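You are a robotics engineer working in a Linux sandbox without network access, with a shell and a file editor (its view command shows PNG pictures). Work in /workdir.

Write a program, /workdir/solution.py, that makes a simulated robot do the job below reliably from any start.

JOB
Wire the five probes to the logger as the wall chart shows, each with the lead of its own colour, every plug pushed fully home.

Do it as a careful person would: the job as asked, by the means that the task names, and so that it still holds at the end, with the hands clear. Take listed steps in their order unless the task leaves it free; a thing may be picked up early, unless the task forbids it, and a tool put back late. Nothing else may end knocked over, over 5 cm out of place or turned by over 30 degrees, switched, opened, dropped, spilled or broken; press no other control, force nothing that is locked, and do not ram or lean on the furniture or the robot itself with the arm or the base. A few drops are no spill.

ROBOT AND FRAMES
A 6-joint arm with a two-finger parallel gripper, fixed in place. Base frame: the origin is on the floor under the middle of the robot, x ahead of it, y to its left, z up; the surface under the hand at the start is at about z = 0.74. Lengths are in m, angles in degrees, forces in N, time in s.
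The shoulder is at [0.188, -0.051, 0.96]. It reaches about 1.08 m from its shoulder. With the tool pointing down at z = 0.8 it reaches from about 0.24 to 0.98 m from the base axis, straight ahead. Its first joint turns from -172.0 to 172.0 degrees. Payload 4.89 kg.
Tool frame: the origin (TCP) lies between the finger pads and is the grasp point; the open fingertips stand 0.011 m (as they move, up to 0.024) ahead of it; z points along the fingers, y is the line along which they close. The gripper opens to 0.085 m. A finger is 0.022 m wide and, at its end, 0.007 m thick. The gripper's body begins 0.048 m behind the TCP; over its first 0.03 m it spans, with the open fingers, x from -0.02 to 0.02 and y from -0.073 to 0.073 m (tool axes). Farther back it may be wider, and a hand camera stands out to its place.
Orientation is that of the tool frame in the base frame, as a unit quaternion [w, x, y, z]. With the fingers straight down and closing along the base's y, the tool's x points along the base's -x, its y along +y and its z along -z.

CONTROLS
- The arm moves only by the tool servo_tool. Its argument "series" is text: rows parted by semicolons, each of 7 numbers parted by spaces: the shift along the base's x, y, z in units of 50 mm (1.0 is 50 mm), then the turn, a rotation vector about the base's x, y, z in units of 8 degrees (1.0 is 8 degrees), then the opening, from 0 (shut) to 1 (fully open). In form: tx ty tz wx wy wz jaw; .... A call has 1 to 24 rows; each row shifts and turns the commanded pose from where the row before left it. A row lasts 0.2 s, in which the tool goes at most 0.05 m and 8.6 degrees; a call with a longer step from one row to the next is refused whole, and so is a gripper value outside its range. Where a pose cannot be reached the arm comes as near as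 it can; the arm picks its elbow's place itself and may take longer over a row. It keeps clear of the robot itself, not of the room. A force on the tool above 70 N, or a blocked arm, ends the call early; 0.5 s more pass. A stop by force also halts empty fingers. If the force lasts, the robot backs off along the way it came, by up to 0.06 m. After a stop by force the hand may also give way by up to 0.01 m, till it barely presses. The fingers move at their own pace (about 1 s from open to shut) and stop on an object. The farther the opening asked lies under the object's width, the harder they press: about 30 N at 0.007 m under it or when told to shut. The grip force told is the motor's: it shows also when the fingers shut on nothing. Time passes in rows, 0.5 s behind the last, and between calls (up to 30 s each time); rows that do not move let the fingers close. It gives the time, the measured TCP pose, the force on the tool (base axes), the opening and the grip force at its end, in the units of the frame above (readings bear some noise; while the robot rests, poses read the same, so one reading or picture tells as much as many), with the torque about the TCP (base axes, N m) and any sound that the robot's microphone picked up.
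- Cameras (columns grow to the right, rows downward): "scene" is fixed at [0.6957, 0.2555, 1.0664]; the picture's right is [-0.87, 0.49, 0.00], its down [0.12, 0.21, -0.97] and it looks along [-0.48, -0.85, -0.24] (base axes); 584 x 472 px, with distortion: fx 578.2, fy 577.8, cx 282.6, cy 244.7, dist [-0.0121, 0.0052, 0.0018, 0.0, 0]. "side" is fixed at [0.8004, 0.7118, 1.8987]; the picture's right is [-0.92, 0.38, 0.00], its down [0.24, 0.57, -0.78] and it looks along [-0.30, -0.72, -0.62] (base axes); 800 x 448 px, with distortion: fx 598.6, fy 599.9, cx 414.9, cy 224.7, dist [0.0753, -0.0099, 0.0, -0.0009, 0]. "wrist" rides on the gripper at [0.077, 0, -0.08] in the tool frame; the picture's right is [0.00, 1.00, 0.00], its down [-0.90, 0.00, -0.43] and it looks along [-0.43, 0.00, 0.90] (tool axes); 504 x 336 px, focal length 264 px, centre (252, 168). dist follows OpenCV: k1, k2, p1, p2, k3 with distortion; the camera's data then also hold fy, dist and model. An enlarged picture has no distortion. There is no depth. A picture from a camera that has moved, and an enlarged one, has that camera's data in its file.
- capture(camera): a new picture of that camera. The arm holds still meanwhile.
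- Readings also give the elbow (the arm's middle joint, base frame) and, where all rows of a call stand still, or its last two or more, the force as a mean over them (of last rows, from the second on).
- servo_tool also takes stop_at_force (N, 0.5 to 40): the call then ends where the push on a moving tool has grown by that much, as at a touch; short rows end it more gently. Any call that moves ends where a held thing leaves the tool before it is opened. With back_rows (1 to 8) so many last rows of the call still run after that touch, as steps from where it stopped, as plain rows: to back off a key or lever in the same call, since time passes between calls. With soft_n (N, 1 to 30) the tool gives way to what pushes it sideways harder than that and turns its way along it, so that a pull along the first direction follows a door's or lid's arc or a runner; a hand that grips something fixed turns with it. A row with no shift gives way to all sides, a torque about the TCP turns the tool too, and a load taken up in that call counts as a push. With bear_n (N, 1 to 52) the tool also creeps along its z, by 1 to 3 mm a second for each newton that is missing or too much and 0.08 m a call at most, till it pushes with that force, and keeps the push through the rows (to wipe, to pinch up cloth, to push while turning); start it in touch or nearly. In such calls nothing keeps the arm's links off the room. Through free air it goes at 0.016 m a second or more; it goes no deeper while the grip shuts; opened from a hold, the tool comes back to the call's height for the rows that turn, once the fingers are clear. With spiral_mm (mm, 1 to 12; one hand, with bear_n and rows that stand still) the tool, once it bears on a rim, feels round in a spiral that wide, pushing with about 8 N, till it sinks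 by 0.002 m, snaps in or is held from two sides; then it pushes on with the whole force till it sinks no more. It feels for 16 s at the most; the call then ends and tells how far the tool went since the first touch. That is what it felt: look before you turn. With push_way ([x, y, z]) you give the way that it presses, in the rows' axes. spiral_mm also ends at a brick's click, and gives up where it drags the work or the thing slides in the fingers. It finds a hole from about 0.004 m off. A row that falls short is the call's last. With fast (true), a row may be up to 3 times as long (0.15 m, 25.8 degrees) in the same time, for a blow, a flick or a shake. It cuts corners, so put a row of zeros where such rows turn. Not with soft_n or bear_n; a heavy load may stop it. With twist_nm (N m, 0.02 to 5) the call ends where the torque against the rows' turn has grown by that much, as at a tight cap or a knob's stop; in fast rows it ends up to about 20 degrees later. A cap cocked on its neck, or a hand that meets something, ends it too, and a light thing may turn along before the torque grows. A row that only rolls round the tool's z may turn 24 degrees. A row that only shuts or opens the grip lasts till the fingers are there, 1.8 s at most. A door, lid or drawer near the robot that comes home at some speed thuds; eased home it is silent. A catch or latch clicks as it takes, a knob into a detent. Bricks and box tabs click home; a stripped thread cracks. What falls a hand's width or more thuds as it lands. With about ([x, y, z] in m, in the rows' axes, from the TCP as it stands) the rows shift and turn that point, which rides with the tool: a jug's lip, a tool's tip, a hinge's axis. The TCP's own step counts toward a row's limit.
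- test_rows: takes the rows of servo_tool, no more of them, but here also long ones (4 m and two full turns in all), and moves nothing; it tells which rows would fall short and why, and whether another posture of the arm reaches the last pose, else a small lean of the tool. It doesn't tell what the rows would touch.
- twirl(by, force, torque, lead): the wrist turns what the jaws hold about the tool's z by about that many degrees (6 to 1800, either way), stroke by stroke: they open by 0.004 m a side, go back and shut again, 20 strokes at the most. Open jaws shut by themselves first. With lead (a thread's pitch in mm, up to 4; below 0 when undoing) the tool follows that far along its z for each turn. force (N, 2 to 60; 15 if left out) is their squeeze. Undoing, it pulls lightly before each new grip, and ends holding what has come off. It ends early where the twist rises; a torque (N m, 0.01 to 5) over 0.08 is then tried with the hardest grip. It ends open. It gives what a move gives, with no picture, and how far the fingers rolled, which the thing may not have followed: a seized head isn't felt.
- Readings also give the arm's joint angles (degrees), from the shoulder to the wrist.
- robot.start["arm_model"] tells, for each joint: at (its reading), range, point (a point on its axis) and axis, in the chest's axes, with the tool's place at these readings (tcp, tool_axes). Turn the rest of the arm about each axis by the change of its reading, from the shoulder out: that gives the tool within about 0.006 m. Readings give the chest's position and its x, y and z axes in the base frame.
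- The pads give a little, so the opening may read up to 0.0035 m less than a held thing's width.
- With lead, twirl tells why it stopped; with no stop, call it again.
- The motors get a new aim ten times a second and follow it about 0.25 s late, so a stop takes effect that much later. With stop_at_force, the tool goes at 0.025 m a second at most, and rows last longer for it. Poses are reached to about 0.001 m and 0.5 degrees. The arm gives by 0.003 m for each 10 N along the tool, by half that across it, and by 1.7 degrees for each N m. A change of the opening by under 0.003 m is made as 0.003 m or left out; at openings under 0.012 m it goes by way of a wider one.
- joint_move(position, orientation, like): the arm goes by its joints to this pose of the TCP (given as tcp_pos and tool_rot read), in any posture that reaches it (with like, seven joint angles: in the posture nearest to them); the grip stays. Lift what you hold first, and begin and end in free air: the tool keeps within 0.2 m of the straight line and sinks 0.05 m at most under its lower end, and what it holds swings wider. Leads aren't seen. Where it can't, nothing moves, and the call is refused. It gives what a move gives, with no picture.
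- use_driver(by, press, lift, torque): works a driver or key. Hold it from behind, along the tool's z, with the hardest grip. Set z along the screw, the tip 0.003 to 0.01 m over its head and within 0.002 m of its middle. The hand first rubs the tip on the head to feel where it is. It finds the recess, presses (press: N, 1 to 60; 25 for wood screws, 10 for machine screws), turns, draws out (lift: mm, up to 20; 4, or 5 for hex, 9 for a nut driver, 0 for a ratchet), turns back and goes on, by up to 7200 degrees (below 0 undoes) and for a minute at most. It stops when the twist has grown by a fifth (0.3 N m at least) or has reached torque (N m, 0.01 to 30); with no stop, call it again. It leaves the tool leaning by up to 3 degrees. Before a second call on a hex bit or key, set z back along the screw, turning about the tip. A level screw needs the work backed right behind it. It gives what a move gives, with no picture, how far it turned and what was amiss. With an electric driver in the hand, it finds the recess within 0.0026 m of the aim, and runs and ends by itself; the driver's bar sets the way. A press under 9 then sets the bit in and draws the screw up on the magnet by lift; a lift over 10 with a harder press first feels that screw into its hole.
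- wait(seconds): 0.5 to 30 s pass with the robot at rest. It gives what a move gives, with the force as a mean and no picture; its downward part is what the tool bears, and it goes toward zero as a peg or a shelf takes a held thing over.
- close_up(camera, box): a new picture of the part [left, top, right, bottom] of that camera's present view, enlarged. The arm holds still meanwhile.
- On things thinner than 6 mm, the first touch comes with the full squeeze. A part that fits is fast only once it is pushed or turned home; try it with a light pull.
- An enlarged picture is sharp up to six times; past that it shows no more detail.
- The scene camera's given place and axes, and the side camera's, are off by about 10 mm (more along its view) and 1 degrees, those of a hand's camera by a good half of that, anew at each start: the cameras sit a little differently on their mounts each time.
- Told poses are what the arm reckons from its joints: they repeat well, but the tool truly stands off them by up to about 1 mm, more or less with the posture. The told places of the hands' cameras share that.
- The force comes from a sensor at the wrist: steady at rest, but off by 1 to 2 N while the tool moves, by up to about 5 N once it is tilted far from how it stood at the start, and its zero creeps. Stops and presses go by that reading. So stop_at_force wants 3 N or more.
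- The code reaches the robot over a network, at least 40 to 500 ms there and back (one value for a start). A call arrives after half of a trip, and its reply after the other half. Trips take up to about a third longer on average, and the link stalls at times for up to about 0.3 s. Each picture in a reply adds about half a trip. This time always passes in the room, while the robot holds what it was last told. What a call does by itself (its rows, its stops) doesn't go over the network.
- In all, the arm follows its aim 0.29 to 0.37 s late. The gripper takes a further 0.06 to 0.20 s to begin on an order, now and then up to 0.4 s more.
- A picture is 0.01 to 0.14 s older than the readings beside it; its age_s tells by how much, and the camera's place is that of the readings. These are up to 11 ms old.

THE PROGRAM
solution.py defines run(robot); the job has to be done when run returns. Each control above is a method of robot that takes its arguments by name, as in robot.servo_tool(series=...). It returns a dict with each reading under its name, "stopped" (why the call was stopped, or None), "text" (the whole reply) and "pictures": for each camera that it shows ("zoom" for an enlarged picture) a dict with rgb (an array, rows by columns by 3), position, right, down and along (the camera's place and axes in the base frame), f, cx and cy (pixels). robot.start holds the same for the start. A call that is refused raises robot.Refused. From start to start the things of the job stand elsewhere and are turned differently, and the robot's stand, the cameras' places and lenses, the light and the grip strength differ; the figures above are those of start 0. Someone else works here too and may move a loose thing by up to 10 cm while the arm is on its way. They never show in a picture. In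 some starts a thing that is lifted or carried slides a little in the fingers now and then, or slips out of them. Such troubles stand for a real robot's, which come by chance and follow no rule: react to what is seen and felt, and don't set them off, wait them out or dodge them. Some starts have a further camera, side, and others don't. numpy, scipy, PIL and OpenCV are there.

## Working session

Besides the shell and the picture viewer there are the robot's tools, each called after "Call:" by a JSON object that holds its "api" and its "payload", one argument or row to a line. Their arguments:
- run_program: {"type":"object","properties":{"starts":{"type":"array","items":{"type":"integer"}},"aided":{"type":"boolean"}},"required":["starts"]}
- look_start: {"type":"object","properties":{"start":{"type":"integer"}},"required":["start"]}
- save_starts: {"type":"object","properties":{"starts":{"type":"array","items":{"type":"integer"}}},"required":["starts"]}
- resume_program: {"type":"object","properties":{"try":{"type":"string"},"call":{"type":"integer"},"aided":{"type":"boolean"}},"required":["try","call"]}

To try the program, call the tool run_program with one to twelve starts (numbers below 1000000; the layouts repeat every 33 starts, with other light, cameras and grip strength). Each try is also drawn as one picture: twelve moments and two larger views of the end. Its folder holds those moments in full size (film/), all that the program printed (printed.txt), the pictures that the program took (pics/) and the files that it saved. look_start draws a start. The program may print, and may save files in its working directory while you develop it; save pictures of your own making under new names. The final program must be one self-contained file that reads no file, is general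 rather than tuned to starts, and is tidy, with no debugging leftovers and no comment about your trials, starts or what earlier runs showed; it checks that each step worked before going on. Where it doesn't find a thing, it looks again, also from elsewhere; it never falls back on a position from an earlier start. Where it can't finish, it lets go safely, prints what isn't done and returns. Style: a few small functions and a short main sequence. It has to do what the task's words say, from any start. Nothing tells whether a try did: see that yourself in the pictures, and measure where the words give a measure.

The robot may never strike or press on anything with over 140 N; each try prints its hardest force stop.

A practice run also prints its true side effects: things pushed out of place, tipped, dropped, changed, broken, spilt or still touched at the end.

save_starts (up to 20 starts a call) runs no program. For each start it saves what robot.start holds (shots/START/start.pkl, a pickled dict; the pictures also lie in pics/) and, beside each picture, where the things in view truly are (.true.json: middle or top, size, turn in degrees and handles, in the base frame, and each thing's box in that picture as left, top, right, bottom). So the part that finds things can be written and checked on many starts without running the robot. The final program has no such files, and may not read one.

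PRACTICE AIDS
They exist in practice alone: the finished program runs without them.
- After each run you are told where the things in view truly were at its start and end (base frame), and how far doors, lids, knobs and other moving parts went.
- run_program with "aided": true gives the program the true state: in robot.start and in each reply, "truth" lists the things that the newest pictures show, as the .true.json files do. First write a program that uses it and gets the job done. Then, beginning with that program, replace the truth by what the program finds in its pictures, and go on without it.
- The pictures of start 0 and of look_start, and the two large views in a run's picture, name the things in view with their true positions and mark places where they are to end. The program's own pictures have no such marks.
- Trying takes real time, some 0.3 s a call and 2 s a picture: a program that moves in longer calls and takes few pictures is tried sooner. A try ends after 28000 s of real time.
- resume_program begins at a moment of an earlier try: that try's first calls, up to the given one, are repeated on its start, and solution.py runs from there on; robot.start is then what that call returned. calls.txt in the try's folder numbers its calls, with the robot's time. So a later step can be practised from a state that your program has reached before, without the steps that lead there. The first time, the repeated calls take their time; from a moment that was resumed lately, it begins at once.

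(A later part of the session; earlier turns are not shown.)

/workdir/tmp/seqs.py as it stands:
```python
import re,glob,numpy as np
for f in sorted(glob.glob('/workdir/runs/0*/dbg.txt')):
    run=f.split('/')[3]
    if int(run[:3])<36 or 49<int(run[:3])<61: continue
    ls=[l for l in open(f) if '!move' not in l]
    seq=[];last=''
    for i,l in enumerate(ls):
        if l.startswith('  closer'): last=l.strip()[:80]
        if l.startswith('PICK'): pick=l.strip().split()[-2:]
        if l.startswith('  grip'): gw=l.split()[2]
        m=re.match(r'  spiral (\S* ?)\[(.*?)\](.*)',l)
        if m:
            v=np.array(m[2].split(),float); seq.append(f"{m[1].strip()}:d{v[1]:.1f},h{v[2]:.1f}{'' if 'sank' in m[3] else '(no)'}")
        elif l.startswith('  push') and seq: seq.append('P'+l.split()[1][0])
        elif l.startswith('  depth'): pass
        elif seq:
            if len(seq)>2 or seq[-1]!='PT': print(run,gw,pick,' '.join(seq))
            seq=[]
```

Call:
{"api": "run_program", "payload": {
  "starts": [200,201,203,204,206,207,208,210,212,213,214,215]
}}

```text
start 200: the program ran to its end; ended at 808 s after 391 calls; force stops 0; side effects: none; picture: runs/062_start200/film.png
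truly, at the start (base frame, m): red lead middle [0.251, -0.574, 0.743]; red plug middle [0.227, -0.74, 0.746], turned -113.0 degrees; red plug middle [0.2, -0.686, 0.746], turned -102.0 degrees; yellow lead middle [0.393, -0.623, 0.768]; yellow plug middle [0.461, -0.486, 0.746], turned -41.0 degrees; yellow plug middle [0.478, -0.544, 0.746], turned -72.0 degrees; blue lead middle [0.746, -0.417, 0.743]; blue plug middle [0.656, -0.329, 0.746], turned -175.0 degrees; blue plug middle [0.716, -0.33, 0.746], turned -176.0 degrees; green lead middle [0.111, -0.839, 0.743]; green plug middle [0.018, -0.699, 0.746], turned 120.0 degrees; green plug middle [0.069, -0.731, 0.746], turned 79.0 degrees; white lead middle [0.378, -0.51, 0.743]; white plug middle [0.43, -0.351, 0.746], turned 82.0 degrees; white plug middle [0.448, -0.409, 0.746], turned 48.0 degrees
truly, at the end (base frame, m): red lead middle [0.406, -0.52, 0.762]; red plug middle [0.349, -0.687, 0.774], turned -135.0 degrees; red plug middle [0.587, -0.45, 0.801], turned -135.0 degrees; yellow lead middle [0.356, -0.554, 0.757]; yellow plug middle [0.554, -0.482, 0.801], turned -124.0 degrees; yellow plug middle [0.284, -0.752, 0.774], turned 45.0 degrees; blue lead middle [0.382, -0.497, 0.761]; blue plug middle [0.522, -0.515, 0.801], turned -131.0 degrees; blue plug middle [0.382, -0.655, 0.774], turned -61.0 degrees; green lead middle [0.305, -0.585, 0.756]; green plug middle [0.489, -0.547, 0.801], turned 36.0 degrees; green plug middle [0.252, -0.785, 0.774], turned -69.0 degrees; white lead middle [0.334, -0.556, 0.757]; white plug middle [0.457, -0.58, 0.801], turned -84.0 degrees; white plug middle [0.317, -0.72, 0.774], turned -27.0 degrees
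All ten plugs are home.

start 201: the program ran to its end; ended at 740 s after 351 calls; force stops 0; side effects: none; picture: runs/062_start201/film.png
truly, at the start (base frame, m): red lead middle [0.255, -0.628, 0.743]; red plug middle [0.232, -0.794, 0.746], turned -112.0 degrees; red plug middle [0.204, -0.74, 0.746], turned -101.0 degrees; yellow lead middle [0.319, -0.6, 0.743]; yellow plug middle [0.349, -0.436, 0.746], turned 53.0 degrees; yellow plug middle [0.374, -0.491, 0.746], turned 93.0 degrees; blue lead middle [0.629, -0.347, 0.743]; blue plug middle [0.486, -0.261, 0.746], turned 138.0 degrees; blue plug middle [0.545, -0.275, 0.746], turned 87.0 degrees; green lead middle [0.186, -0.897, 0.743]; green plug middle [0.062, -0.785, 0.746], turned 133.0 degrees; green plug middle [0.117, -0.808, 0.746], turned 78.0 degrees; white lead middle [0.457, -0.49, 0.743]; white plug middle [0.538, -0.344, 0.746], turned 71.0 degrees; white plug middle [0.545, -0.404, 0.746], turned 37.0 degrees; clipboard middle [0.0, -0.948, 0.749], turned -131.0 degrees
truly, at the end (base frame, m): red lead middle [0.445, -0.466, 0.756]; red plug middle [0.385, -0.652, 0.774], turned 14.0 degrees; red plug middle [0.622, -0.414, 0.801], turned 9.0 degrees; yellow lead middle [0.401, -0.519, 0.758]; yellow plug middle [0.59, -0.447, 0.801], turned -68.0 degrees; yellow plug middle [0.32, -0.717, 0.774], turned 37.0 degrees; blue lead middle [0.453, -0.493, 0.767]; blue plug middle [0.417, -0.619, 0.774], turned -170.0 degrees; blue plug middle [0.557, -0.479, 0.801], turned -78.0 degrees; green lead middle [0.356, -0.546, 0.758]; green plug middle [0.525, -0.512, 0.801], turned 7.0 degrees; green plug middle [0.287, -0.75, 0.774], turned 33.0 degrees;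 white lead middle [0.374, -0.537, 0.755]; white plug middle [0.352, -0.684, 0.774], turned 19.0 degrees; white plug middle [0.492, -0.544, 0.801], turned 30.0 degrees
All ten plugs are home.

start 203: the program ran to its end; ended at 992 s after 425 calls; force stops 0; side effects: none; picture: runs/062_start203/film.png
truly, at the start (base frame, m): red lead middle [0.166, -0.735, 0.743]; red plug middle [0.059, -0.863, 0.746], turned -159.0 degrees; red plug middle [0.064, -0.803, 0.746], turned -132.0 degrees; yellow lead middle [0.009, -0.642, 0.743]; yellow plug middle [0.114, -0.511, 0.746], turned 25.0 degrees; yellow plug middle [0.11, -0.572, 0.746], turned 64.0 degrees; blue lead middle [0.485, -0.417, 0.743]; blue plug middle [0.322, -0.378, 0.746], turned 161.0 degrees; blue plug middle [0.378, -0.356, 0.746], turned 133.0 degrees; green lead middle [0.031, -0.89, 0.743]; green plug middle [-0.047, -0.761, 0.746], turned 160.0 degrees; green plug middle [0.014, -0.763, 0.746], turned 92.0 degrees; white lead middle [0.363, -0.576, 0.743]; white plug middle [0.424, -0.434, 0.746], turned 104.0 degrees; white plug middle [0.454, -0.486, 0.746], turned 51.0 degrees
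truly, at the end (base frame, m): red lead middle [0.261, -0.577, 0.756]; red plug middle [0.208, -0.758, 0.774], turned 36.0 degrees; red plug middle [0.445, -0.52, 0.801], turned -110.0 degrees; yellow lead middle [0.214, -0.625, 0.765]; yellow plug middle [0.413, -0.553, 0.801], turned -115.0 degrees; yellow plug middle [0.143, -0.823, 0.774], turned 39.0 degrees; blue lead middle [0.226, -0.586, 0.759]; blue plug middle [0.24, -0.725, 0.774], turned 14.0 degrees; blue plug middle [0.38, -0.585, 0.801], turned -135.0 degrees; green lead middle [0.191, -0.666, 0.766]; green plug middle [0.11, -0.856, 0.774], turned 29.0 degrees; green plug middle [0.348, -0.618, 0.801], turned 27.0 degrees; white lead middle [0.172, -0.619, 0.759]; white plug middle [0.315, -0.651, 0.801], turned -124.0 degrees; white plug middle [0.175, -0.791, 0.774], turned 102.0 degrees
All ten plugs are home.

start 204: the program ran to its end; ended at 876 s after 420 calls; force stops 0; side effects: none; picture: runs/062_start204/film.png
truly, at the start (base frame, m): red lead middle [0.269, -0.6, 0.744]; red plug middle [0.163, -0.72, 0.746], turned 110.0 degrees; red plug middle [0.161, -0.67, 0.746], turned 148.0 degrees; yellow lead middle [0.091, -0.463, 0.741]; yellow plug middle [0.25, -0.414, 0.746], turned -74.0 degrees; yellow plug middle [0.213, -0.462, 0.746], turned -65.0 degrees; blue lead middle [0.587, -0.356, 0.743]; blue plug middle [0.449, -0.262, 0.746], turned 140.0 degrees; blue plug middle [0.509, -0.261, 0.746], turned 113.0 degrees; green lead middle [0.148, -0.798, 0.743]; green plug middle [0.008, -0.736, 0.746], turned -164.0 degrees; green plug middle [0.06, -0.706, 0.746], turned 144.0 degrees; white lead middle [0.382, -0.494, 0.743]; white plug middle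 [0.524, -0.408, 0.746], turned -12.0 degrees; white plug middle [0.502, -0.463, 0.746], turned -101.0 degrees
truly, at the end (base frame, m): red lead middle [0.369, -0.46, 0.755]; red plug middle [0.314, -0.652, 0.774], turned 173.0 degrees; red plug middle [0.551, -0.414, 0.801], turned -135.0 degrees; yellow lead middle [0.336, -0.523, 0.764]; yellow plug middle [0.249, -0.717, 0.774], turned 69.0 degrees; yellow plug middle [0.519, -0.447, 0.801], turned 168.0 degrees; blue lead middle [0.351, -0.469, 0.763]; blue plug middle [0.346, -0.619, 0.774], turned 98.0 degrees; blue plug middle [0.486, -0.479, 0.801], turned 141.0 degrees; green lead middle [0.268, -0.55, 0.758]; green plug middle [0.454, -0.512, 0.801], turned -153.0 degrees; green plug middle [0.216, -0.749, 0.774], turned 43.0 degrees; white lead middle [0.3, -0.525, 0.757]; white plug middle [0.421, -0.544, 0.801], turned -172.0 degrees; white plug middle [0.281, -0.684, 0.774], turned 7.0 degrees
All ten plugs are home.

start 206: the program ran to its end; ended at 858 s after 400 calls; force stops 0; side effects: none; picture: runs/062_start206/film.png
truly, at the start (base frame, m): red lead middle [0.184, -0.652, 0.743]; red plug middle [0.086, -0.788, 0.746], turned -141.0 degrees; red plug middle [0.087, -0.728, 0.746], turned -128.0 degrees; yellow lead middle [0.056, -0.455, 0.742]; yellow plug middle [0.207, -0.386, 0.746], turned -43.0 degrees; yellow plug middle [0.177, -0.438, 0.746], turned -50.0 degrees; blue lead middle [0.479, -0.35, 0.743]; blue plug middle [0.33, -0.273, 0.746], turned 145.0 degrees; blue plug middle [0.39, -0.278, 0.746], turned 115.0 degrees; green lead middle [-0.051, -0.83, 0.743]; green plug middle [-0.155, -0.698, 0.746], turned 125.0 degrees; green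 plug middle [-0.101, -0.726, 0.746], turned 83.0 degrees; white lead middle [0.302, -0.459, 0.743]; white plug middle [0.42, -0.349, 0.746], turned 30.0 degrees; white plug middle [0.384, -0.397, 0.746], turned -37.0 degrees
truly, at the end (base frame, m): red lead middle [0.273, -0.516, 0.754]; red plug middle [0.208, -0.687, 0.774], turned 20.0 degrees; red plug middle [0.445, -0.45, 0.801], turned -52.0 degrees; yellow lead middle [0.232, -0.562, 0.762]; yellow plug middle [0.143, -0.752, 0.774], turned -1.0 degrees; yellow plug middle [0.413, -0.482, 0.801], turned 37.0 degrees; blue lead middle [0.265, -0.515, 0.763]; blue plug middle [0.24, -0.655, 0.774], turned 115.0 degrees; blue plug middle [0.38, -0.515, 0.801], turned 51.0 degrees; green lead middle [0.149, -0.595, 0.763]; green plug middle [0.348, -0.547, 0.801], turned 33.0 degrees; green plug middle [0.11, -0.785, 0.774], turned 41.0 degrees; white lead middle [0.226, -0.568, 0.758]; white plug middle [0.175, -0.72, 0.774], turned -141.0 degrees; white plug middle [0.315, -0.58, 0.801], turned 37.0 degrees
All ten plugs are home.

start 207: the program ran to its end; ended at 816 s after 403 calls; force stops 0; side effects: none; picture: runs/062_start207/film.png
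truly, at the start (base frame, m): red lead middle [0.114, -0.643, 0.743]; red plug middle [0.012, -0.777, 0.746], turned -135.0 degrees; red plug middle [0.025, -0.719, 0.746], turned -145.0 degrees; yellow lead middle [0.039, -0.56, 0.743]; yellow plug middle [0.066, -0.396, 0.746], turned 54.0 degrees; yellow plug middle [0.092, -0.45, 0.746], turned 94.0 degrees; blue lead middle [0.428, -0.27, 0.743]; blue plug middle [0.27, -0.216, 0.746], turned 156.0 degrees; blue plug middle [0.328, -0.199, 0.746], turned 128.0 degrees; green lead middle [0.043, -0.881, 0.743]; green plug middle [-0.077, -0.837, 0.746], turned -15.0 degrees; green plug middle [-0.02, -0.858, 0.746], turned 9.0 degrees; white lead middle [0.254, -0.537, 0.743]; white plug middle [0.354, -0.404, 0.746], turned 64.0 degrees; white plug middle [0.352, -0.464, 0.746], turned 29.0 degrees
truly, at the end (base frame, m): red lead middle [0.233, -0.482, 0.767]; red plug middle [0.173, -0.652, 0.774], turned 170.0 degrees; red plug middle [0.41, -0.414, 0.801], turned -128.0 degrees; yellow lead middle [0.185, -0.512, 0.759]; yellow plug middle [0.377, -0.447, 0.801], turned -149.0 degrees; yellow plug middle [0.108, -0.717, 0.774], turned 42.0 degrees; blue lead middle [0.207, -0.52, 0.758]; blue plug middle [0.205, -0.619, 0.774], turned 130.0 degrees; blue plug middle [0.345, -0.479, 0.801], turned -131.0 degrees; green lead middle [0.113, -0.577, 0.765]; green plug middle [0.313, -0.512, 0.801], turned -111.0 degrees; green plug middle [0.075, -0.75, 0.774], turned 48.0 degrees; white lead middle [0.155, -0.519, 0.754]; white plug middle [0.28, -0.544, 0.801], turned 50.0 degrees; white plug middle [0.14, -0.684, 0.774], turned 28.0 degrees
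All ten plugs are home.

start 208: the program ran to its end; ended at 920 s after 395 calls; force stops 0; side effects: none; picture: runs/062_start208/film.png
truly, at the start (base frame, m): red lead middle [0.264, -0.59, 0.743]; red plug middle [0.16, -0.72, 0.746], turned -143.0 degrees; red plug middle [0.163, -0.66, 0.746], turned -131.0 degrees; yellow lead middle [0.085, -0.54, 0.743]; yellow plug middle [0.208, -0.427, 0.746], turned 15.0 degrees; yellow plug middle [0.195, -0.486, 0.746], turned 56.0 degrees; blue lead middle [0.527, -0.312, 0.743]; blue plug middle [0.465, -0.157, 0.746], turned 106.0 degrees; blue plug middle [0.516, -0.189, 0.746], turned 78.0 degrees; green lead middle [0.004, -0.806, 0.743]; green plug middle [-0.082, -0.662, 0.746], turned 117.0 degrees; green plug middle [-0.033, -0.697, 0.746], turned 73.0 degrees; white lead middle [0.385, -0.44, 0.744]; white plug middle [0.42, -0.28, 0.746], turned 172.0 degrees; white plug middle [0.451, -0.331, 0.746], turned 133.0 degrees
truly, at the end (base frame, m): red lead middle [0.305, -0.477, 0.755]; red plug middle [0.243, -0.652, 0.774], turned -98.0 degrees; red plug middle [0.481, -0.414, 0.801], turned -129.0 degrees; yellow lead middle [0.252, -0.523, 0.762]; yellow plug middle [0.448, -0.447, 0.801], turned -127.0 degrees; yellow plug middle [0.178, -0.717, 0.774], turned 38.0 degrees; blue lead middle [0.282, -0.464, 0.759]; blue plug middle [0.416, -0.479, 0.801], turned 176.0 degrees; blue plug middle [0.276, -0.619, 0.774], turned 172.0 degrees; green lead middle [0.193, -0.554, 0.769]; green plug middle [0.383, -0.512, 0.801], turned -165.0 degrees; green plug middle [0.146, -0.75, 0.774], turned 69.0 degrees; white lead middle [0.185, -0.531, 0.755]; white plug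 middle [0.351, -0.544, 0.801], turned -128.0 degrees; white plug middle [0.211, -0.684, 0.774], turned -20.0 degrees
All ten plugs are home.

start 210: the program ran to its end; ended at 810 s after 366 calls; force stops 0; side effects: none; picture: runs/062_start210/film.png
truly, at the start (base frame, m): red lead middle [0.244, -0.729, 0.743]; red plug middle [0.126, -0.848, 0.746], turned -149.0 degrees; red plug middle [0.136, -0.788, 0.746], turned -138.0 degrees; yellow lead middle [0.076, -0.575, 0.743]; yellow plug middle [0.215, -0.483, 0.746], turned -19.0 degrees; yellow plug middle [0.193, -0.539, 0.746], turned 15.0 degrees; blue lead middle [0.52, -0.397, 0.743]; blue plug middle [0.391, -0.289, 0.746], turned 130.0 degrees; blue plug middle [0.449, -0.307, 0.746], turned 97.0 degrees; green lead middle [0.075, -0.857, 0.743]; green plug middle [-0.055, -0.759, 0.746], turned 155.0 degrees; green plug middle [0.005, -0.751, 0.746], turned 125.0 degrees; white lead middle [0.323, -0.517, 0.743]; white plug middle [0.425, -0.386, 0.746], turned 62.0 degrees; white plug middle [0.422, -0.446, 0.746], turned 28.0 degrees
truly, at the end (base frame, m): red lead middle [0.332, -0.581, 0.761]; red plug middle [0.279, -0.758, 0.774], turned -172.0 degrees; red plug middle [0.516, -0.52, 0.801], turned -79.0 degrees; yellow lead middle [0.296, -0.654, 0.775]; yellow plug middle [0.214, -0.823, 0.774], turned 49.0 degrees; yellow plug middle [0.484, -0.553, 0.801], turned -122.0 degrees; blue lead middle [0.317, -0.572, 0.758]; blue plug middle [0.451, -0.585, 0.801], turned 96.0 degrees; blue plug middle [0.311, -0.726, 0.774], turned 47.0 degrees; green lead middle [0.241, -0.652, 0.757]; green plug middle [0.419, -0.618, 0.801], turned 52.0 degrees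; green plug middle [0.181, -0.855, 0.774], turned 37.0 degrees; white lead middle [0.256, -0.684, 0.758]; white plug middle [0.246, -0.791, 0.774], turned -144.0 degrees; white plug middle [0.386, -0.65, 0.801], turned -135.0 degrees
All ten plugs are home.

start 212: the program ran to its end; ended at 765 s after 358 calls; force stops 0; side effects: none; picture: runs/062_start212/film.png
truly, at the start (base frame, m): red lead middle [0.177, -0.597, 0.743]; red plug middle [0.147, -0.761, 0.746], turned -115.0 degrees; red plug middle [0.122, -0.706, 0.746], turned -104.0 degrees; yellow lead middle [0.264, -0.609, 0.743]; yellow plug middle [0.351, -0.467, 0.746], turned 32.0 degrees; yellow plug middle [0.355, -0.527, 0.746], turned 72.0 degrees; blue lead middle [0.596, -0.377, 0.743]; blue plug middle [0.479, -0.258, 0.746], turned 129.0 degrees; blue plug middle [0.538, -0.269, 0.746], turned 101.0 degrees; green lead middle [0.123, -0.859, 0.743]; green plug middle [-0.003, -0.75, 0.746], turned 149.0 degrees; green plug middle [0.057, -0.756, 0.746], turned 115.0 degrees; white lead middle [0.402, -0.609, 0.743]; white plug middle [0.471, -0.474, 0.746], turned 104.0 degrees; white plug middle [0.501, -0.526, 0.746], turned 5.0 degrees
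truly, at the end (base frame, m): red lead middle [0.367, -0.538, 0.758]; red plug middle [0.314, -0.723, 0.774], turned -117.0 degrees; red plug middle [0.551, -0.485, 0.801], turned -150.0 degrees; yellow lead middle [0.321, -0.59, 0.76]; yellow plug middle [0.519, -0.518, 0.801], turned -133.0 degrees; yellow plug middle [0.249, -0.788, 0.774], turned -42.0 degrees; blue lead middle [0.343, -0.542, 0.761]; blue plug middle [0.346, -0.69, 0.774], turned -8.0 degrees; blue plug middle [0.487, -0.55, 0.801], turned -134.0 degrees; green lead middle [0.264, -0.624, 0.767]; green plug middle [0.454, -0.583, 0.801], turned -130.0 degrees; green plug middle [0.216, -0.82, 0.774], turned 25.0 degrees; white lead middle [0.283, -0.581, 0.754]; white plug middle [0.421, -0.615, 0.801], turned -9.0 degrees; white plug middle [0.281, -0.755, 0.774], turned -112.0 degrees
All ten plugs are home.

start 213: the program ran to its end; ended at 827 s after 395 calls; force stops 0; side effects: none; picture: runs/062_start213/film.png
truly, at the start (base frame, m): red lead middle [0.241, -0.736, 0.744]; red plug middle [0.099, -0.822, 0.746], turned 46.0 degrees; red plug middle [0.125, -0.768, 0.746], turned -145.0 degrees; yellow lead middle [0.072, -0.577, 0.743]; yellow plug middle [0.196, -0.465, 0.746], turned 14.0 degrees; yellow plug middle [0.183, -0.524, 0.746], turned 55.0 degrees; blue lead middle [0.558, -0.443, 0.743]; blue plug middle [0.45, -0.315, 0.746], turned 125.0 degrees; blue plug middle [0.509, -0.33, 0.746], turned 97.0 degrees; green lead middle [0.062, -0.935, 0.743]; green plug middle [-0.085, -0.857, 0.746], turned 163.0 degrees; green plug middle [-0.026, -0.849, 0.746], turned 128.0 degrees; white lead middle [0.304, -0.603, 0.743]; white plug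 middle [0.35, -0.443, 0.746], turned 83.0 degrees; white plug middle [0.37, -0.5, 0.746], turned 53.0 degrees
truly, at the end (base frame, m): red lead middle [0.324, -0.561, 0.755]; red plug middle [0.516, -0.52, 0.801], turned 32.0 degrees; red plug middle [0.279, -0.758, 0.774], turned 18.0 degrees; yellow lead middle [0.288, -0.627, 0.762]; yellow plug middle [0.484, -0.553, 0.801], turned -73.0 degrees; yellow plug middle [0.214, -0.823, 0.774], turned -115.0 degrees; blue lead middle [0.319, -0.583, 0.762]; blue plug middle [0.311, -0.725, 0.774], turned 125.0 degrees; blue plug middle [0.451, -0.586, 0.801], turned -149.0 degrees; green lead middle [0.228, -0.658, 0.769]; green plug middle [0.419, -0.618, 0.801], turned -82.0 degrees; green plug middle [0.181, -0.856, 0.774], turned 141.0 degrees; white lead middle [0.226, -0.631, 0.755]; white plug middle [0.386, -0.651, 0.801], turned 45.0 degrees; white plug middle [0.246, -0.791, 0.774], turned 33.0 degrees
All ten plugs are home.

start 214: the program ran to its end; ended at 740 s after 351 calls; force stops 0; side effects: none; picture: runs/062_start214/film.png
truly, at the start (base frame, m): red lead middle [0.211, -0.52, 0.743]; red plug middle [0.141, -0.671, 0.747], turned 59.0 degrees; red plug middle [0.13, -0.612, 0.746], turned -112.0 degrees; yellow lead middle [0.241, -0.497, 0.743]; yellow plug middle [0.29, -0.339, 0.747], turned -114.0 degrees; yellow plug middle [0.309, -0.395, 0.746], turned 78.0 degrees; blue lead middle [0.643, -0.323, 0.743]; blue plug middle [0.527, -0.224, 0.746], turned -171.0 degrees; blue plug middle [0.586, -0.212, 0.746], turned -118.0 degrees; green lead middle [0.148, -0.868, 0.743]; green plug middle [0.064, -0.759, 0.746], turned 177.0 degrees; green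 plug middle [0.121, -0.778, 0.746], turned 53.0 degrees; white lead middle [0.315, -0.478, 0.743]; white plug middle [0.423, -0.352, 0.746], turned 40.0 degrees; white plug middle [0.399, -0.408, 0.746], turned -39.0 degrees
truly, at the end (base frame, m): red lead middle [0.346, -0.43, 0.754]; red plug middle [0.279, -0.617, 0.774], turned -119.0 degrees; red plug middle [0.516, -0.379, 0.801], turned -158.0 degrees; yellow lead middle [0.3, -0.49, 0.763]; yellow plug middle [0.484, -0.412, 0.801], turned 45.0 degrees; yellow plug middle [0.214, -0.682, 0.774], turned 45.0 degrees; blue lead middle [0.334, -0.423, 0.757]; blue plug middle [0.311, -0.584, 0.774], turned 62.0 degrees; blue plug middle [0.451, -0.444, 0.801], turned 43.0 degrees; green lead middle [0.229, -0.525, 0.757]; green plug middle [0.418, -0.477, 0.801], turned -150.0 degrees; green plug middle [0.181, -0.714, 0.774], turned 71.0 degrees; white lead middle [0.225, -0.507, 0.754]; white plug middle [0.386, -0.509, 0.801], turned 18.0 degrees; white plug middle [0.246, -0.649, 0.774], turned -52.0 degrees
All ten plugs are home.

start 215: the program ran to its end; ended at 931 s after 494 calls; force stops 0; side effects: none; picture: runs/062_start215/film.png
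truly, at the start (base frame, m): red lead middle [0.137, -0.632, 0.743]; red plug middle [0.025, -0.75, 0.746], turned 40.0 degrees; red plug middle [0.061, -0.702, 0.747], turned 11.0 degrees; yellow lead middle [0.011, -0.427, 0.743]; yellow plug middle [0.15, -0.337, 0.746], turned -20.0 degrees; yellow plug middle [0.128, -0.393, 0.746], turned 11.0 degrees; blue lead middle [0.406, -0.312, 0.743]; blue plug middle [0.247, -0.26, 0.746], turned 156.0 degrees; blue plug middle [0.307, -0.261, 0.746], turned 115.0 degrees; green lead middle [0.045, -0.876, 0.75]; green plug middle [-0.112, -0.825, 0.746], turned -108.0 degrees; green plug middle [-0.052, -0.817, 0.746], turned -70.0 degrees; white lead middle [0.309, -0.472, 0.743]; white plug middle [0.356, -0.322, 0.746], turned 99.0 degrees; white plug middle [0.388, -0.373, 0.746], turned 58.0 degrees
truly, at the end (base frame, m): red lead middle [0.228, -0.492, 0.758]; red plug middle [0.173, -0.652, 0.774], turned 43.0 degrees; red plug middle [0.41, -0.414, 0.801], turned -108.0 degrees; yellow lead middle [0.19, -0.525, 0.769]; yellow plug middle [0.108, -0.717, 0.774], turned -134.0 degrees; yellow plug middle [0.378, -0.447, 0.801], turned -133.0 degrees; blue lead middle [0.175, -0.488, 0.757]; blue plug middle [0.345, -0.479, 0.801], turned -92.0 degrees; blue plug middle [0.205, -0.619, 0.774], turned 13.0 degrees; green lead middle [0.145, -0.554, 0.765]; green plug middle [0.075, -0.749, 0.774], turned 54.0 degrees; green plug middle [0.313, -0.512, 0.801], turned 21.0 degrees; white lead middle [0.125, -0.52, 0.756]; white plug middle [0.28, -0.545, 0.801], turned -128.0 degrees; white plug middle [0.14, -0.684, 0.774], turned 36.0 degrees
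All ten plugs are home.
```

```bash
cd /workdir; ls runs/062_start200 | head -20; for d in runs/062_*; do echo "== $d"; python3 tmp/show.py $d | tail -3 | head -2 | cut -c1-200; grep -c '!move' $d/dbg.txt; done; python3 tmp/seqs.py | grep ^062; grep -h '!move' runs/062_*/dbg.txt | cut -c1-160
```

```text
bench.pkl
calls.txt
dbg.txt
film
film.png
pics
printed.txt
solution.py
== runs/062_start200
OK 1:y 2:w 3:w 5:r 6:r 7:g 9:b 10:b
outs 10 -0.4 0.2 0.85 []
12
== runs/062_start201
OK 0:w 1:w 2:y 3:y 4:r 5:r 6:b 7:b 8:g 9:g
outs 10 -0.2 0.2 0.89 []
10
== runs/062_start203
OK 1:w 2:w 4:r 5:r 6:g 7:g 8:y 9:y 10:b
outs 10 0.0 0.2 0.86 []
12
== runs/062_start204
OK 1:r 2:r 3:w 4:w 5:g 6:g 9:y 10:b 11:b
outs 10 -0.8 -0.2 0.85 []
14
== runs/062_start206
OK 0:r 1:r 3:w 4:w 5:y 6:y 7:b 8:b
outs 20 0.4 1.8 0.84 ['out port 4 1.4 1.41', 'out port 1 1.8 1.01', 'out port 1 1.4 0.97']
17
== runs/062_start207
OK 1:w 2:w 4:r 5:y 7:y 8:b 9:b 11:g
outs 10 -0.8 -0.4 0.98 []
16
== runs/062_start208
OK 0:r 1:r 2:w 3:w 5:y 7:b 8:b 10:g
outs 10 -0.2 0.2 0.95 []
13
== runs/062_start210
OK 1:r 4:w 6:y 8:g 9:b 10:b
outs 10 -0.6 0.4 0.85 []
16
== runs/062_start212
OK 0:w 1:w 2:y 4:r 5:r 6:g 7:g 8:b 9:b
outs 10 -0.4 -0.2 0.9 []
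11
== runs/062_start213
OK 0:r 3:w 4:w 6:y 7:b 8:b 9:g
outs 10 0.0 0.2 0.88 []
13
== runs/062_start214
OK 0:r 1:r 2:w 3:w 4:y 5:y 6:g 8:b 9:b
outs 10 -1.2 -0.6 0.9 []
11
== runs/062_start215
OK 3:w 5:w 6:r 7:r 8:b 9:b 10:y 12:y 14:g
outs 10 -0.8 0.0 0.89 []
17
062_start204 0.0128 ['s0.86)', '0'] 2:d11.0,h1.8 PF 9:d12.6,h0.3 PT
062_start206 0.013 ['s0.84)', '0'] 2:d4.3,h1.9 9:d7.9,h0.3 PT
062_start208 0.0133 ['c0.05)', '0'] 2:d9.3,h0.4 PF 9:d13.0,h0.4 PT
062_start212 0.0127 ['c0.22)', '0'] 2:d9.8,h-0.0 PF 9:d11.7,h0.2 PT
062_start214 0.0127 ['s0.92)', '0'] 2:d11.4,h0.2 PF 9:d13.1,h-0.6 PT
062_start215 0.0129 ['s0.91)', '0'] 2:d6.6,h0.4 9:d9.5,h0.2 PT
   !move 113 stopped in row 18: the force on the tool changed by as much as was ask [-0.0104  0.0102 -0.0008] [-4.   2.5  1.1]
   !move 116 stopped in row 2: the force on the tool changed by as much as was aske [ 0.0004  0.0003 -0.0105] [-0.3 -0.6  0. ]
   !move 167 stopped in row 17: the force on the tool changed by as much as was ask [-0.0115  0.0112 -0.0009] [-3.7  1.6 -0.5]
   !move 262 stopped in row 17: the force on the tool changed by as much as was ask [-0.0117  0.0117 -0.0007] [-3.5  0.3 -0.1]
   !move 315 stopped in row 16: the force on the tool changed by as much as was ask [-0.0127  0.0123 -0.0012] [-3.3  3.3 -0.2]
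   !move 454 stopped in row 17: the force on the tool changed by as much as was ask [-0.0118  0.0117 -0.0014] [-4.6  3.1  3.4]
   !move 506 stopped in row 18: the force on the tool changed by as much as was ask [-0.011   0.0112 -0.0011] [-3.7  2.5  0.4]
   !move 595 stopped in row 16: the force on the tool changed by as much as was ask [-0.0122  0.0123 -0.0009] [-4.4  3.1  3. ]
   !move 647 stopped in row 18: the force on the tool changed by as much as was ask [-0.0111  0.0106 -0.0008] [-2.4  3.   1. ]
   !move 650 stopped in row 2: the force on the tool changed by as much as was aske [ 0.0005  0.0004 -0.0156] [-1.6  1.7  2.7]
   !move 745 stopped in row 16: the force on the tool changed by as much as was ask [-0.0125  0.0125 -0.001 ] [-4.6  3.4  2.8]
   !move 798 stopped in row 17: the force on the tool changed by as much as was ask [-0.0118  0.0117 -0.0008] [-4.   3.5  2.5]
   !move 116 stopped in row 18: the force on the tool changed by as much as was ask [-0.0111  0.0114 -0.0007] [-3.5  3.1  0.5]
   !move 170 stopped in row 17: the force on the tool changed by as much as was ask [-0.0118  0.012  -0.0009] [-4.5  3.3  0.5]
   !move 258 stopped in row 18: the force on the tool changed by as much as was ask [-0.0106  0.0109 -0.0009] [-4.2  4.6  2.7]
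   !move 309 stopped in row 18: the force on the tool changed by as much as was ask [-0.0106  0.01   -0.0008] [-3.1  2.9  0.6]
   !move 394 stopped in row 18: the force on the tool changed by as much as was ask [-0.0111  0.0114 -0.0008] [-3.8  3.4  0.9]
   !move 446 stopped in row 18: the force on the tool changed by as much as was ask [-0.0109  0.011  -0.0006] [-1.6  4.2  2.8]
   !move 540 stopped in row 17: the force on the tool changed by as much as was ask [-0.0115  0.0116 -0.0008] [-4.5  5.3  2.8]
   !move 588 stopped in row 17: the force on the tool changed by as much as was ask [-0.0115  0.0114 -0.0008] [-3.7  4.5  0.7]
   !move 679 stopped in row 17: the force on the tool changed by as much as was ask [-0.0113  0.0121 -0.0012] [-4.7  5.   2.7]
   !move 731 stopped in row 17: the force on the tool changed by as much as was ask [-0.0117  0.011  -0.0006] [-1.6  4.2  2.7]
   !move 87 None [-0.0008  0.0012 -0.0052] [0.6 0.2 0. ]
   !move 205 stopped in row 16: the force on the tool changed by as much as was ask [-0.0127  0.0128 -0.001 ] [-2.8  4.2  2.8]
   !move 266 stopped in row 18: the force on the tool changed by as much as was ask [-0.0115  0.0112 -0.0005] [-2.3  3.4  0.1]
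   !move 434 stopped in row 17: the force on the tool changed by as much as was ask [-0.0104  0.0106 -0.0013] [-1.1  1.4  2.4]
   !move 494 stopped in row 17: the force on the tool changed by as much as was ask [-0.0116  0.0112 -0.0009] [-0.2  1.6  1.8]
   !move 592 stopped in row 15: the force on the tool changed by as much as was ask [-0.0127  0.0128 -0.001 ] [-1.3  1.8  2.2]
   !move 653 stopped in row 18: the force on the tool changed by as much as was ask [-0.0107  0.0107 -0.0007] [-1.5  5.4  3.3]
   !move 748 stopped in row 17: the force on the tool changed by as much as was ask [-0.0116  0.0117 -0.001 ] [-1.2  4.2  0.1]
   !move 808 stopped in row 18: the force on the tool changed by as much as was ask [-0.0108  0.0106 -0.0009] [-2.   4.6  2.2]
   !move 918 stopped in row 18: the force on the tool changed by as much as was ask [-0.012   0.0121 -0.001 ] [-1.8  3.7  3.1]
   !move 979 stopped in row 17: the force on the tool changed by as much as was ask [-0.0118  0.0116 -0.0006] [-4.5  3.9  0.8]
   !move 984 stopped in row 2: the force on the tool changed by as much as was aske [-0.0003 -0.0005 -0.0029] [-0.1  0.6 -0.1]
   !move 58 None [ 0.0002 -0.0002 -0.0056] [ 1.7 -0.2 -1. ]
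   !move 69 stopped in row 7: the force on the tool changed by as much as was aske [-0.0006  0.0003  0.0009] [1.2 0.  0.3]
   !move 157 stopped in row 14: the force on the tool changed by as much as was ask [-0.0149  0.0147  0.0002] [-2.6  1.9  0.8]
   !move 207 stopped in row 14: the force on the tool changed by as much as was ask [-0.015   0.0143  0.0001] [-2.2  2.9  0.6]
   !move 299 stopped in row 14: the force on the tool changed by as much as was ask [-0.0151  0.015   0.0002] [-3.8  2.8  2.1]
   !move 354 stopped in row 14: the force on the tool changed by as much as was ask [-0.015   0.0148  0.0002] [-3.4  2.8  3.4]
   !move 447 stopped in row 14: the force on the tool changed by as much as was ask [-0.015   0.0149  0.0004] [-2.7  4.   2.9]
   !move 505 stopped in row 15: the force on the tool changed by as much as was ask [-0.0151  0.0147  0.0004] [-2.5  3.7  2.9]
   !move 645 stopped in row 11: the force on the tool changed by as much as was ask [-0.0181  0.018   0.0002] [-4.   3.4  2.2]
   !move 646 stopped in row 3: the force on the tool changed by as much as was aske [ 0.0109 -0.0108  0.0002] [-3.8  4.2  2.6]
   !move 660 stopped in row 14: the force on the tool changed by as much as was ask [-0.0149  0.0151  0.0001] [-4.   3.9  2.2]
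   !move 711 stopped in row 14: the force on the tool changed by as much as was ask [-0.0149  0.0147  0.0007] [-3.7  3.3  2. ]
   !move 808 stopped in row 14: the force on the tool changed by as much as was ask [-0.0149  0.0152  0.0003] [-3.1  3.8  2.6]
   !move 864 stopped in row 14: the force on the tool changed by as much as was ask [-0.015   0.0148  0.0002] [-2.6  3.7  2.5]
   !move 116 stopped in row 17: the force on the tool changed by as much as was ask [-0.0111  0.0116 -0.001 ] [ 2.8 -1.2  0.2]
   !move 172 stopped in row 17: the force on the tool changed by as much as was ask [-0.012   0.0115 -0.0012] [-0.9 -0.8  1. ]
   !move 204 stopped in row 3: the force on the tool changed by as much as was aske [-0.     -0.      0.0035] [0.4 0.7 2.5]
   !move 307 stopped in row 17: the force on the tool changed by as much as was ask [-0.011   0.0111 -0.0008] [ 0.7 -0.5  1. ]
   !move 362 stopped in row 16: the force on the tool changed by as much as was ask [-0.0124  0.0122 -0.0004] [-0.7 -0.8  1.1]
   !move 454 stopped in row 18: the force on the tool changed by as much as was ask [-0.0096  0.0098 -0.0013] [-3.4  2.5  1.6]
   !move 510 stopped in row 18: the force on the tool changed by as much as was ask [-0.0098  0.0095  0.0005] [-0.9 -0.6  1.3]
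   !move 614 stopped in row 18: the force on the tool changed by as much as was ask [-0.01    0.0098 -0.0013] [-0.9  0.9  1.5]
   !move 686 None [-0.0094  0.0091 -0.0001] [-27.3  28.7   4.6]
   !move 737 None [-0.0792 -0.0239 -0.1005] [-1.  -0.4 -1.3]
   !move 738 None [-0.1502 -0.0944 -0.3505] [-1.1 -0.3 -1.5]
   !move 739 None [-0.1432 -0.1439 -0.3505] [-1.2 -0.2 -1.3]
   !move 740 None [-0.1432 -0.1439 -0.2305] [-0.8 -0.3 -1.4]
   !move 741 None [-0.3345 -0.2634 -0.1305] [-1.2 -0.5 -1.5]
   !move 767 stopped in row 18: the force on the tool changed by as much as was ask [-0.0102  0.0105 -0.0012] [-3.3  3.   1. ]
   !move 821 stopped in row 18: the force on the tool changed by as much as was ask [-0.011   0.0109 -0.0011] [-1.7  0.9  0.2]
   !move 848 stopped in row 15: the force on the tool changed by as much as was ask [-0.0156  0.0143 -0.0011] [-2.5  2.3  1.2]
   !move 15 None [ 0.0249  0.0176 -0.0001] [-0.3 -0.3  0.7]
   !move 16 None [0.0161 0.0764 0.0245] [-0.4 -0.1  0.7]
   !move 117 stopped in row 17: the force on the tool changed by as much as was ask [-0.0123  0.0124 -0.0009] [-3.4  1.9  3. ]
   !move 174 stopped in row 17: the force on the tool changed by as much as was ask [-0.0124  0.0125 -0.0002] [-4.9  3.   1.9]
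   !move 217 None [ 0.0072 -0.0112 -0.0311] [ 0.  -0.2 -0.2]
   !move 270 stopped in row 17: the force on the tool changed by as much as was ask [-0.0126  0.0124 -0.0008] [-5.6  3.8  1.9]
   !move 324 stopped in row 16: the force on the tool changed by as much as was ask [-0.0128  0.0129 -0.0005] [-1.7  0.9 -0.4]
   !move 421 stopped in row 18: the force on the tool changed by as much as was ask [-0.0114  0.012  -0.0011] [-3.8  3.6  3.2]
   !move 445 None [-0.0004  0.0002  0.0517] [-0.4  0.4  0.8]
   !move 451 None [ 0.0473  0.1388 -0.1349] [-0.3  1.  -0.2]
   !move 501 stopped in row 18: the force on the tool changed by as much as was ask [-0.0116  0.0114 -0.0004] [-3.5  2.3  2.7]
   !move 598 stopped in row 18: the force on the tool changed by as much as was ask [-0.0117  0.0118 -0.0003] [-5.2  2.1  2.2]
   !move 658 stopped in row 17: the force on the tool changed by as much as was ask [-0.0125  0.0122 -0.0006] [-4.3  2.1  2.6]
   !move 706 None [-0.0075 -0.0258 -0.0261] [-0.3  0.8  0. ]
   !move 751 stopped in row 18: the force on the tool changed by as much as was ask [-0.0116  0.0114 -0.0001] [-3.   3.3  2.4]
   !move 806 stopped in row 18: the force on the tool changed by as much as was ask [-0.0111  0.011  -0.0013] [-4.5  3.   2.4]
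   !move 122 stopped in row 14: the force on the tool changed by as much as was ask [-0.0144  0.0143  0.0001] [-4.2  3.7  3.2]
   !move 179 stopped in row 15: the force on the tool changed by as much as was ask [-0.0148  0.0145  0.0004] [-0.5  3.5  2. ]
   !move 284 stopped in row 14: the force on the tool changed by as much as was ask [-0.0147  0.0146  0.0005] [-4.2  4.7  2. ]
   !move 345 stopped in row 15: the force on the tool changed by as much as was ask [-0.0145  0.0142  0.    ] [-0.7  2.7  3. ]
   !move 404 stopped in row 6: the force on the tool changed by as much as was aske [0.0001 0.     0.0034] [0.1 0.9 1.6]
   !move 499 stopped in row 14: the force on the tool changed by as much as was ask [-0.014   0.0141  0.0002] [-3.   4.7  3.6]
   !move 562 stopped in row 12: the force on the tool changed by as much as was ask [-0.018   0.0176  0.    ] [-1.2  5.2  1.6]
   !move 576 stopped in row 14: the force on the tool changed by as much as was ask [-0.0151  0.0147  0.0004] [-2.9  3.6  0.6]
   !move 682 stopped in row 14: the force on the tool changed by as much as was ask [-0.0147  0.0151  0.0003] [-2.7  4.2  1.6]
   !move 741 stopped in row 15: the force on the tool changed by as much as was ask [-0.0142  0.014  -0.0001] [-0.5  1.2  1.4]
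   !move 807 stopped in row 14: the force on the tool changed by as much as was ask [-0.0003 -0.     -0.001 ] [ 0.  -2.1 -4.2]
   !move 848 stopped in row 14: the force on the tool changed by as much as was ask [-0.0147  0.0147 -0.0002] [-2.4  4.3  2.4]
   !move 907 stopped in row 15: the force on the tool changed by as much as was ask [-0.0144  0.0138  0.    ] [-0.9  3.1  2.3]
   !move 60 stopped in row 24: the force on the tool changed by as much as was ask [ 0.0019 -0.0028 -0.0148] [-1.6 -4.8  0.2]
   !move 99 stopped in row 18: the force on the tool changed by as much as was ask [-0.0117  0.0114 -0.0008] [-2.   4.4  1.6]
   !move 149 stopped in row 18: the force on the tool changed by as much as was ask [-0.0109  0.0099 -0.0008] [-1.4  5.   1.8]
   !move 192 stopped in row 10: the force on the tool changed by as much as was ask [ 0.0001 -0.0002 -0.0005] [-2.4 -5.5  0.8]
   !move 204 stopped in row 15: the force on the tool changed by as much as was ask [0.0045 0.0122 0.0147] [-0.4 -0.5 -0.3]
   !move 263 stopped in row 19: the force on the tool changed by as much as was ask [ 0.0042 -0.0025 -0.0189] [-1.8 -4.8  0.6]
   !move 286 stopped in row 18: the force on the tool changed by as much as was ask [-0.01    0.0097 -0.0022] [-2.3  4.5  1.5]
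   !move 350 stopped in row 18: the force on the tool changed by as much as was ask [-0.011   0.0109 -0.0004] [-3.2  4.5  2.1]
   !move 393 stopped in row 10: the force on the tool changed by as much as was ask [-0.0017  0.002  -0.0093] [-1.9 -4.4  1. ]
   !move 426 stopped in row 18: the force on the tool changed by as much as was ask [-0.0116  0.0112 -0.0007] [-2.3  2.7  2.9]
   !move 498 stopped in row 18: the force on the tool changed by as much as was ask [-0.0115  0.0113 -0.0009] [-2.5  4.4  1.8]
   !move 553 stopped in row 13: the force on the tool changed by as much as was ask [-0.0085 -0.0091 -0.0345] [-1.1 -5.2  1. ]
   !move 593 stopped in row 18: the force on the tool changed by as much as was ask [-0.0107  0.0104 -0.0016] [-1.5  4.3  1.3]
   !move 642 stopped in row 18: the force on the tool changed by as much as was ask [-0.0113  0.0105 -0.0008] [-0.3  2.5  1.8]
   !move 744 stopped in row 16: the force on the tool changed by as much as was ask [-0.0124  0.0123 -0.0003] [-3.3  3.3  1.6]
   !move 799 stopped in row 18: the force on the tool changed by as much as was ask [-0.0117  0.0112 -0.0019] [-2.3  3.2  1.9]
   !move 120 stopped in row 14: the force on the tool changed by as much as was ask [-0.0144  0.0146 -0.0001] [-3.5  1.9  1.8]
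   !move 175 stopped in row 14: the force on the tool changed by as much as was ask [-0.0151  0.0147 -0.0003] [-1.6  1.5  0. ]
   !move 263 stopped in row 14: the force on the tool changed by as much as was ask [-0.0147  0.0147  0.0003] [-3.8  1.8  2.7]
   !move 318 stopped in row 11: the force on the tool changed by as much as was ask [-0.0182  0.0179 -0.0001] [-3.4  2.5  0.5]
   !move 338 stopped in row 15: the force on the tool changed by as much as was ask [-0.0148  0.0143  0.0005] [-2.8  3.1  3. ]
   !move 423 stopped in row 14: the force on the tool changed by as much as was ask [-0.015   0.015  -0.0005] [-3.7  1.8  0.1]
   !move 476 stopped in row 14: the force on the tool changed by as much as was ask [-0.0151  0.0147 -0.0001] [-4.   2.7  2.5]
   !move 563 stopped in row 14: the force on the tool changed by as much as was ask [-0.0149  0.015  -0.0002] [-3.5  2.8  2.4]
   !move 614 stopped in row 14: the force on the tool changed by as much as was ask [-0.0146  0.0147  0.0005] [-2.8  2.9  1.4]
   !move 706 stopped in row 14: the force on the tool changed by as much as was ask [-0.0149  0.0147  0.0001] [-3.8  2.6  1.8]
   !move 756 stopped in row 14: the force on the tool changed by as much as was ask [-0.015   0.0149  0.0001] [-3.4  3.3  1.9]
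   !move 116 stopped in row 18: the force on the tool changed by as much as was ask [-0.0093  0.0096 -0.0007] [-3.7  3.1  2.2]
   !move 168 stopped in row 18: the force on the tool changed by as much as was ask [-0.0113  0.0109 -0.0009] [-2.7  1.3  0.7]
   !move 171 stopped in row 2: the force on the tool changed by as much as was aske [ 0.0008  0.0008 -0.0108] [-0.7  0.2 -0.1]
   !move 318 stopped in row 16: the force on the tool changed by as much as was ask [-0.012   0.0119 -0.0002] [-4.1  2.6  2.1]
   !move 370 stopped in row 18: the force on the tool changed by as much as was ask [-0.0114  0.0114 -0.0005] [-4.2  3.4  2.4]
   !move 458 stopped in row 18: the force on the tool changed by as much as was ask [-0.0113  0.0117 -0.001 ] [-3.4  2.3 -0.1]
   !move 461 stopped in row 2: the force on the tool changed by as much as was aske [ 0.0002  0.0001 -0.0138] [-1.1 -0.2 -0.2]
   !move 511 stopped in row 17: the force on the tool changed by as much as was ask [-0.0127  0.0122 -0.0013] [-3.3  1.4  1. ]
   !move 610 stopped in row 16: the force on the tool changed by as much as was ask [-0.0128  0.0123 -0.0008] [-4.8  2.9  1.8]
   !move 664 stopped in row 17: the force on the tool changed by as much as was ask [-0.0125  0.0123 -0.0012] [-2.9  1.1  1.6]
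   !move 764 stopped in row 18: the force on the tool changed by as much as was ask [-0.0106  0.0104 -0.0003] [-5.4  1.8  1.9]
   !move 818 stopped in row 18: the force on the tool changed by as much as was ask [-0.0104  0.0101 -0.0006] [-2.9  2.2 -0.8]
   !move 820 stopped in row 2: the force on the tool changed by as much as was aske [-0.0004 -0.0005 -0.0164] [-1.4  0.2  1.1]
   !move 105 stopped in row 15: the force on the tool changed by as much as was ask [-0.0141  0.0143 -0.0001] [-0.3  1.7  2.2]
   !move 156 stopped in row 14: the force on the tool changed by as much as was ask [-0.0144  0.0141  0.0001] [-1.3  4.7  3.4]
   !move 245 stopped in row 14: the force on the tool changed by as much as was ask [-0.0145  0.0143 -0.0005] [-1.8  4.2  2.6]
   !move 297 stopped in row 15: the force on the tool changed by as much as was ask [-0.014   0.0138 -0.0001] [0.4 3.7 1.5]
   !move 383 stopped in row 14: the force on the tool changed by as much as was ask [-0.0146  0.0143  0.    ] [-1.4  5.2  2.7]
   !move 433 stopped in row 15: the force on the tool changed by as much as was ask [-0.0143  0.0141 -0.0003] [-1.2  4.6  1.8]
   !move 522 stopped in row 14: the force on the tool changed by as much as was ask [-0.0143  0.0145  0.0001] [-1.7  5.2  1.5]
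   !move 571 stopped in row 12: the force on the tool changed by as much as was ask [-0.0172  0.0168  0.    ] [ 0.   0.  -2.6]
   !move 587 stopped in row 15: the force on the tool changed by as much as was ask [-0.0142  0.0144 -0.0001] [-1.4  4.1  1.1]
   !move 682 stopped in row 15: the force on the tool changed by as much as was ask [-0.0145  0.0145  0.    ] [-1.3  4.3  2.8]
   !move 730 stopped in row 15: the force on the tool changed by as much as was ask [-0.0141  0.0139 -0.0004] [-1.1  1.3 -0.6]
   !move 14 None [ 0.0252  0.0174 -0.0006] [ 0.1 -0.3  0.3]
   !move 16 None [0.0135 0.0807 0.0255] [ 0.1 -0.2  0.4]
   !move 232 stopped in row 17: the force on the tool changed by as much as was ask [-0.0113  0.0118 -0.0006] [-4.2  3.6  2.9]
   !move 253 None [ 0.0001 -0.0001  0.08  ] [ 0.1 -0.4  0.4]
   !move 306 stopped in row 18: the force on the tool changed by as much as was ask [-0.0114  0.0116 -0.0005] [-3.8  3.   2.7]
   !move 395 stopped in row 18: the force on the tool changed by as much as was ask [-0.0112  0.0119 -0.001 ] [-4.8  3.5  2.8]
   !move 449 stopped in row 18: the force on the tool changed by as much as was ask [-0.0115  0.0116 -0.0009] [-4.2  2.4  2.9]
   !move 548 stopped in row 18: the force on the tool changed by as much as was ask [-0.0112  0.0111 -0.0005] [-3.   4.2  2.6]
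   !move 618 stopped in row 18: the force on the tool changed by as much as was ask [-0.0102  0.01    0.    ] [-3.1  2.9  3.3]
   !move 706 stopped in row 18: the force on the tool changed by as much as was ask [-0.0113  0.0115 -0.0015] [-5.2  2.7  3.4]
   !move 727 None [ 0.     -0.0002  0.0731] [-0.7 -0.3  0.8]
   !move 731 None [ 0.1141  0.1573 -0.1565] [-0.6  0.1  0.3]
   !move 778 stopped in row 18: the force on the tool changed by as much as was ask [-0.0119  0.0116 -0.0009] [-2.8  2.4  3.2]
   !move 820 None [-0.0063 -0.0268 -0.0294] [-0.5 -0.7  0.3]
   !move 866 stopped in row 18: the force on the tool changed by as much as was ask [-0.0115  0.0121 -0.0007] [-4.8  1.5  1.1]
   !move 869 stopped in row 2: the force on the tool changed by as much as was aske [ 0.     -0.0001 -0.0037] [-1.1  0.3  0.7]
   !move 921 stopped in row 18: the force on the tool changed by as much as was ask [-0.0121  0.0118 -0.0009] [-3.5  2.6  2.3]
```

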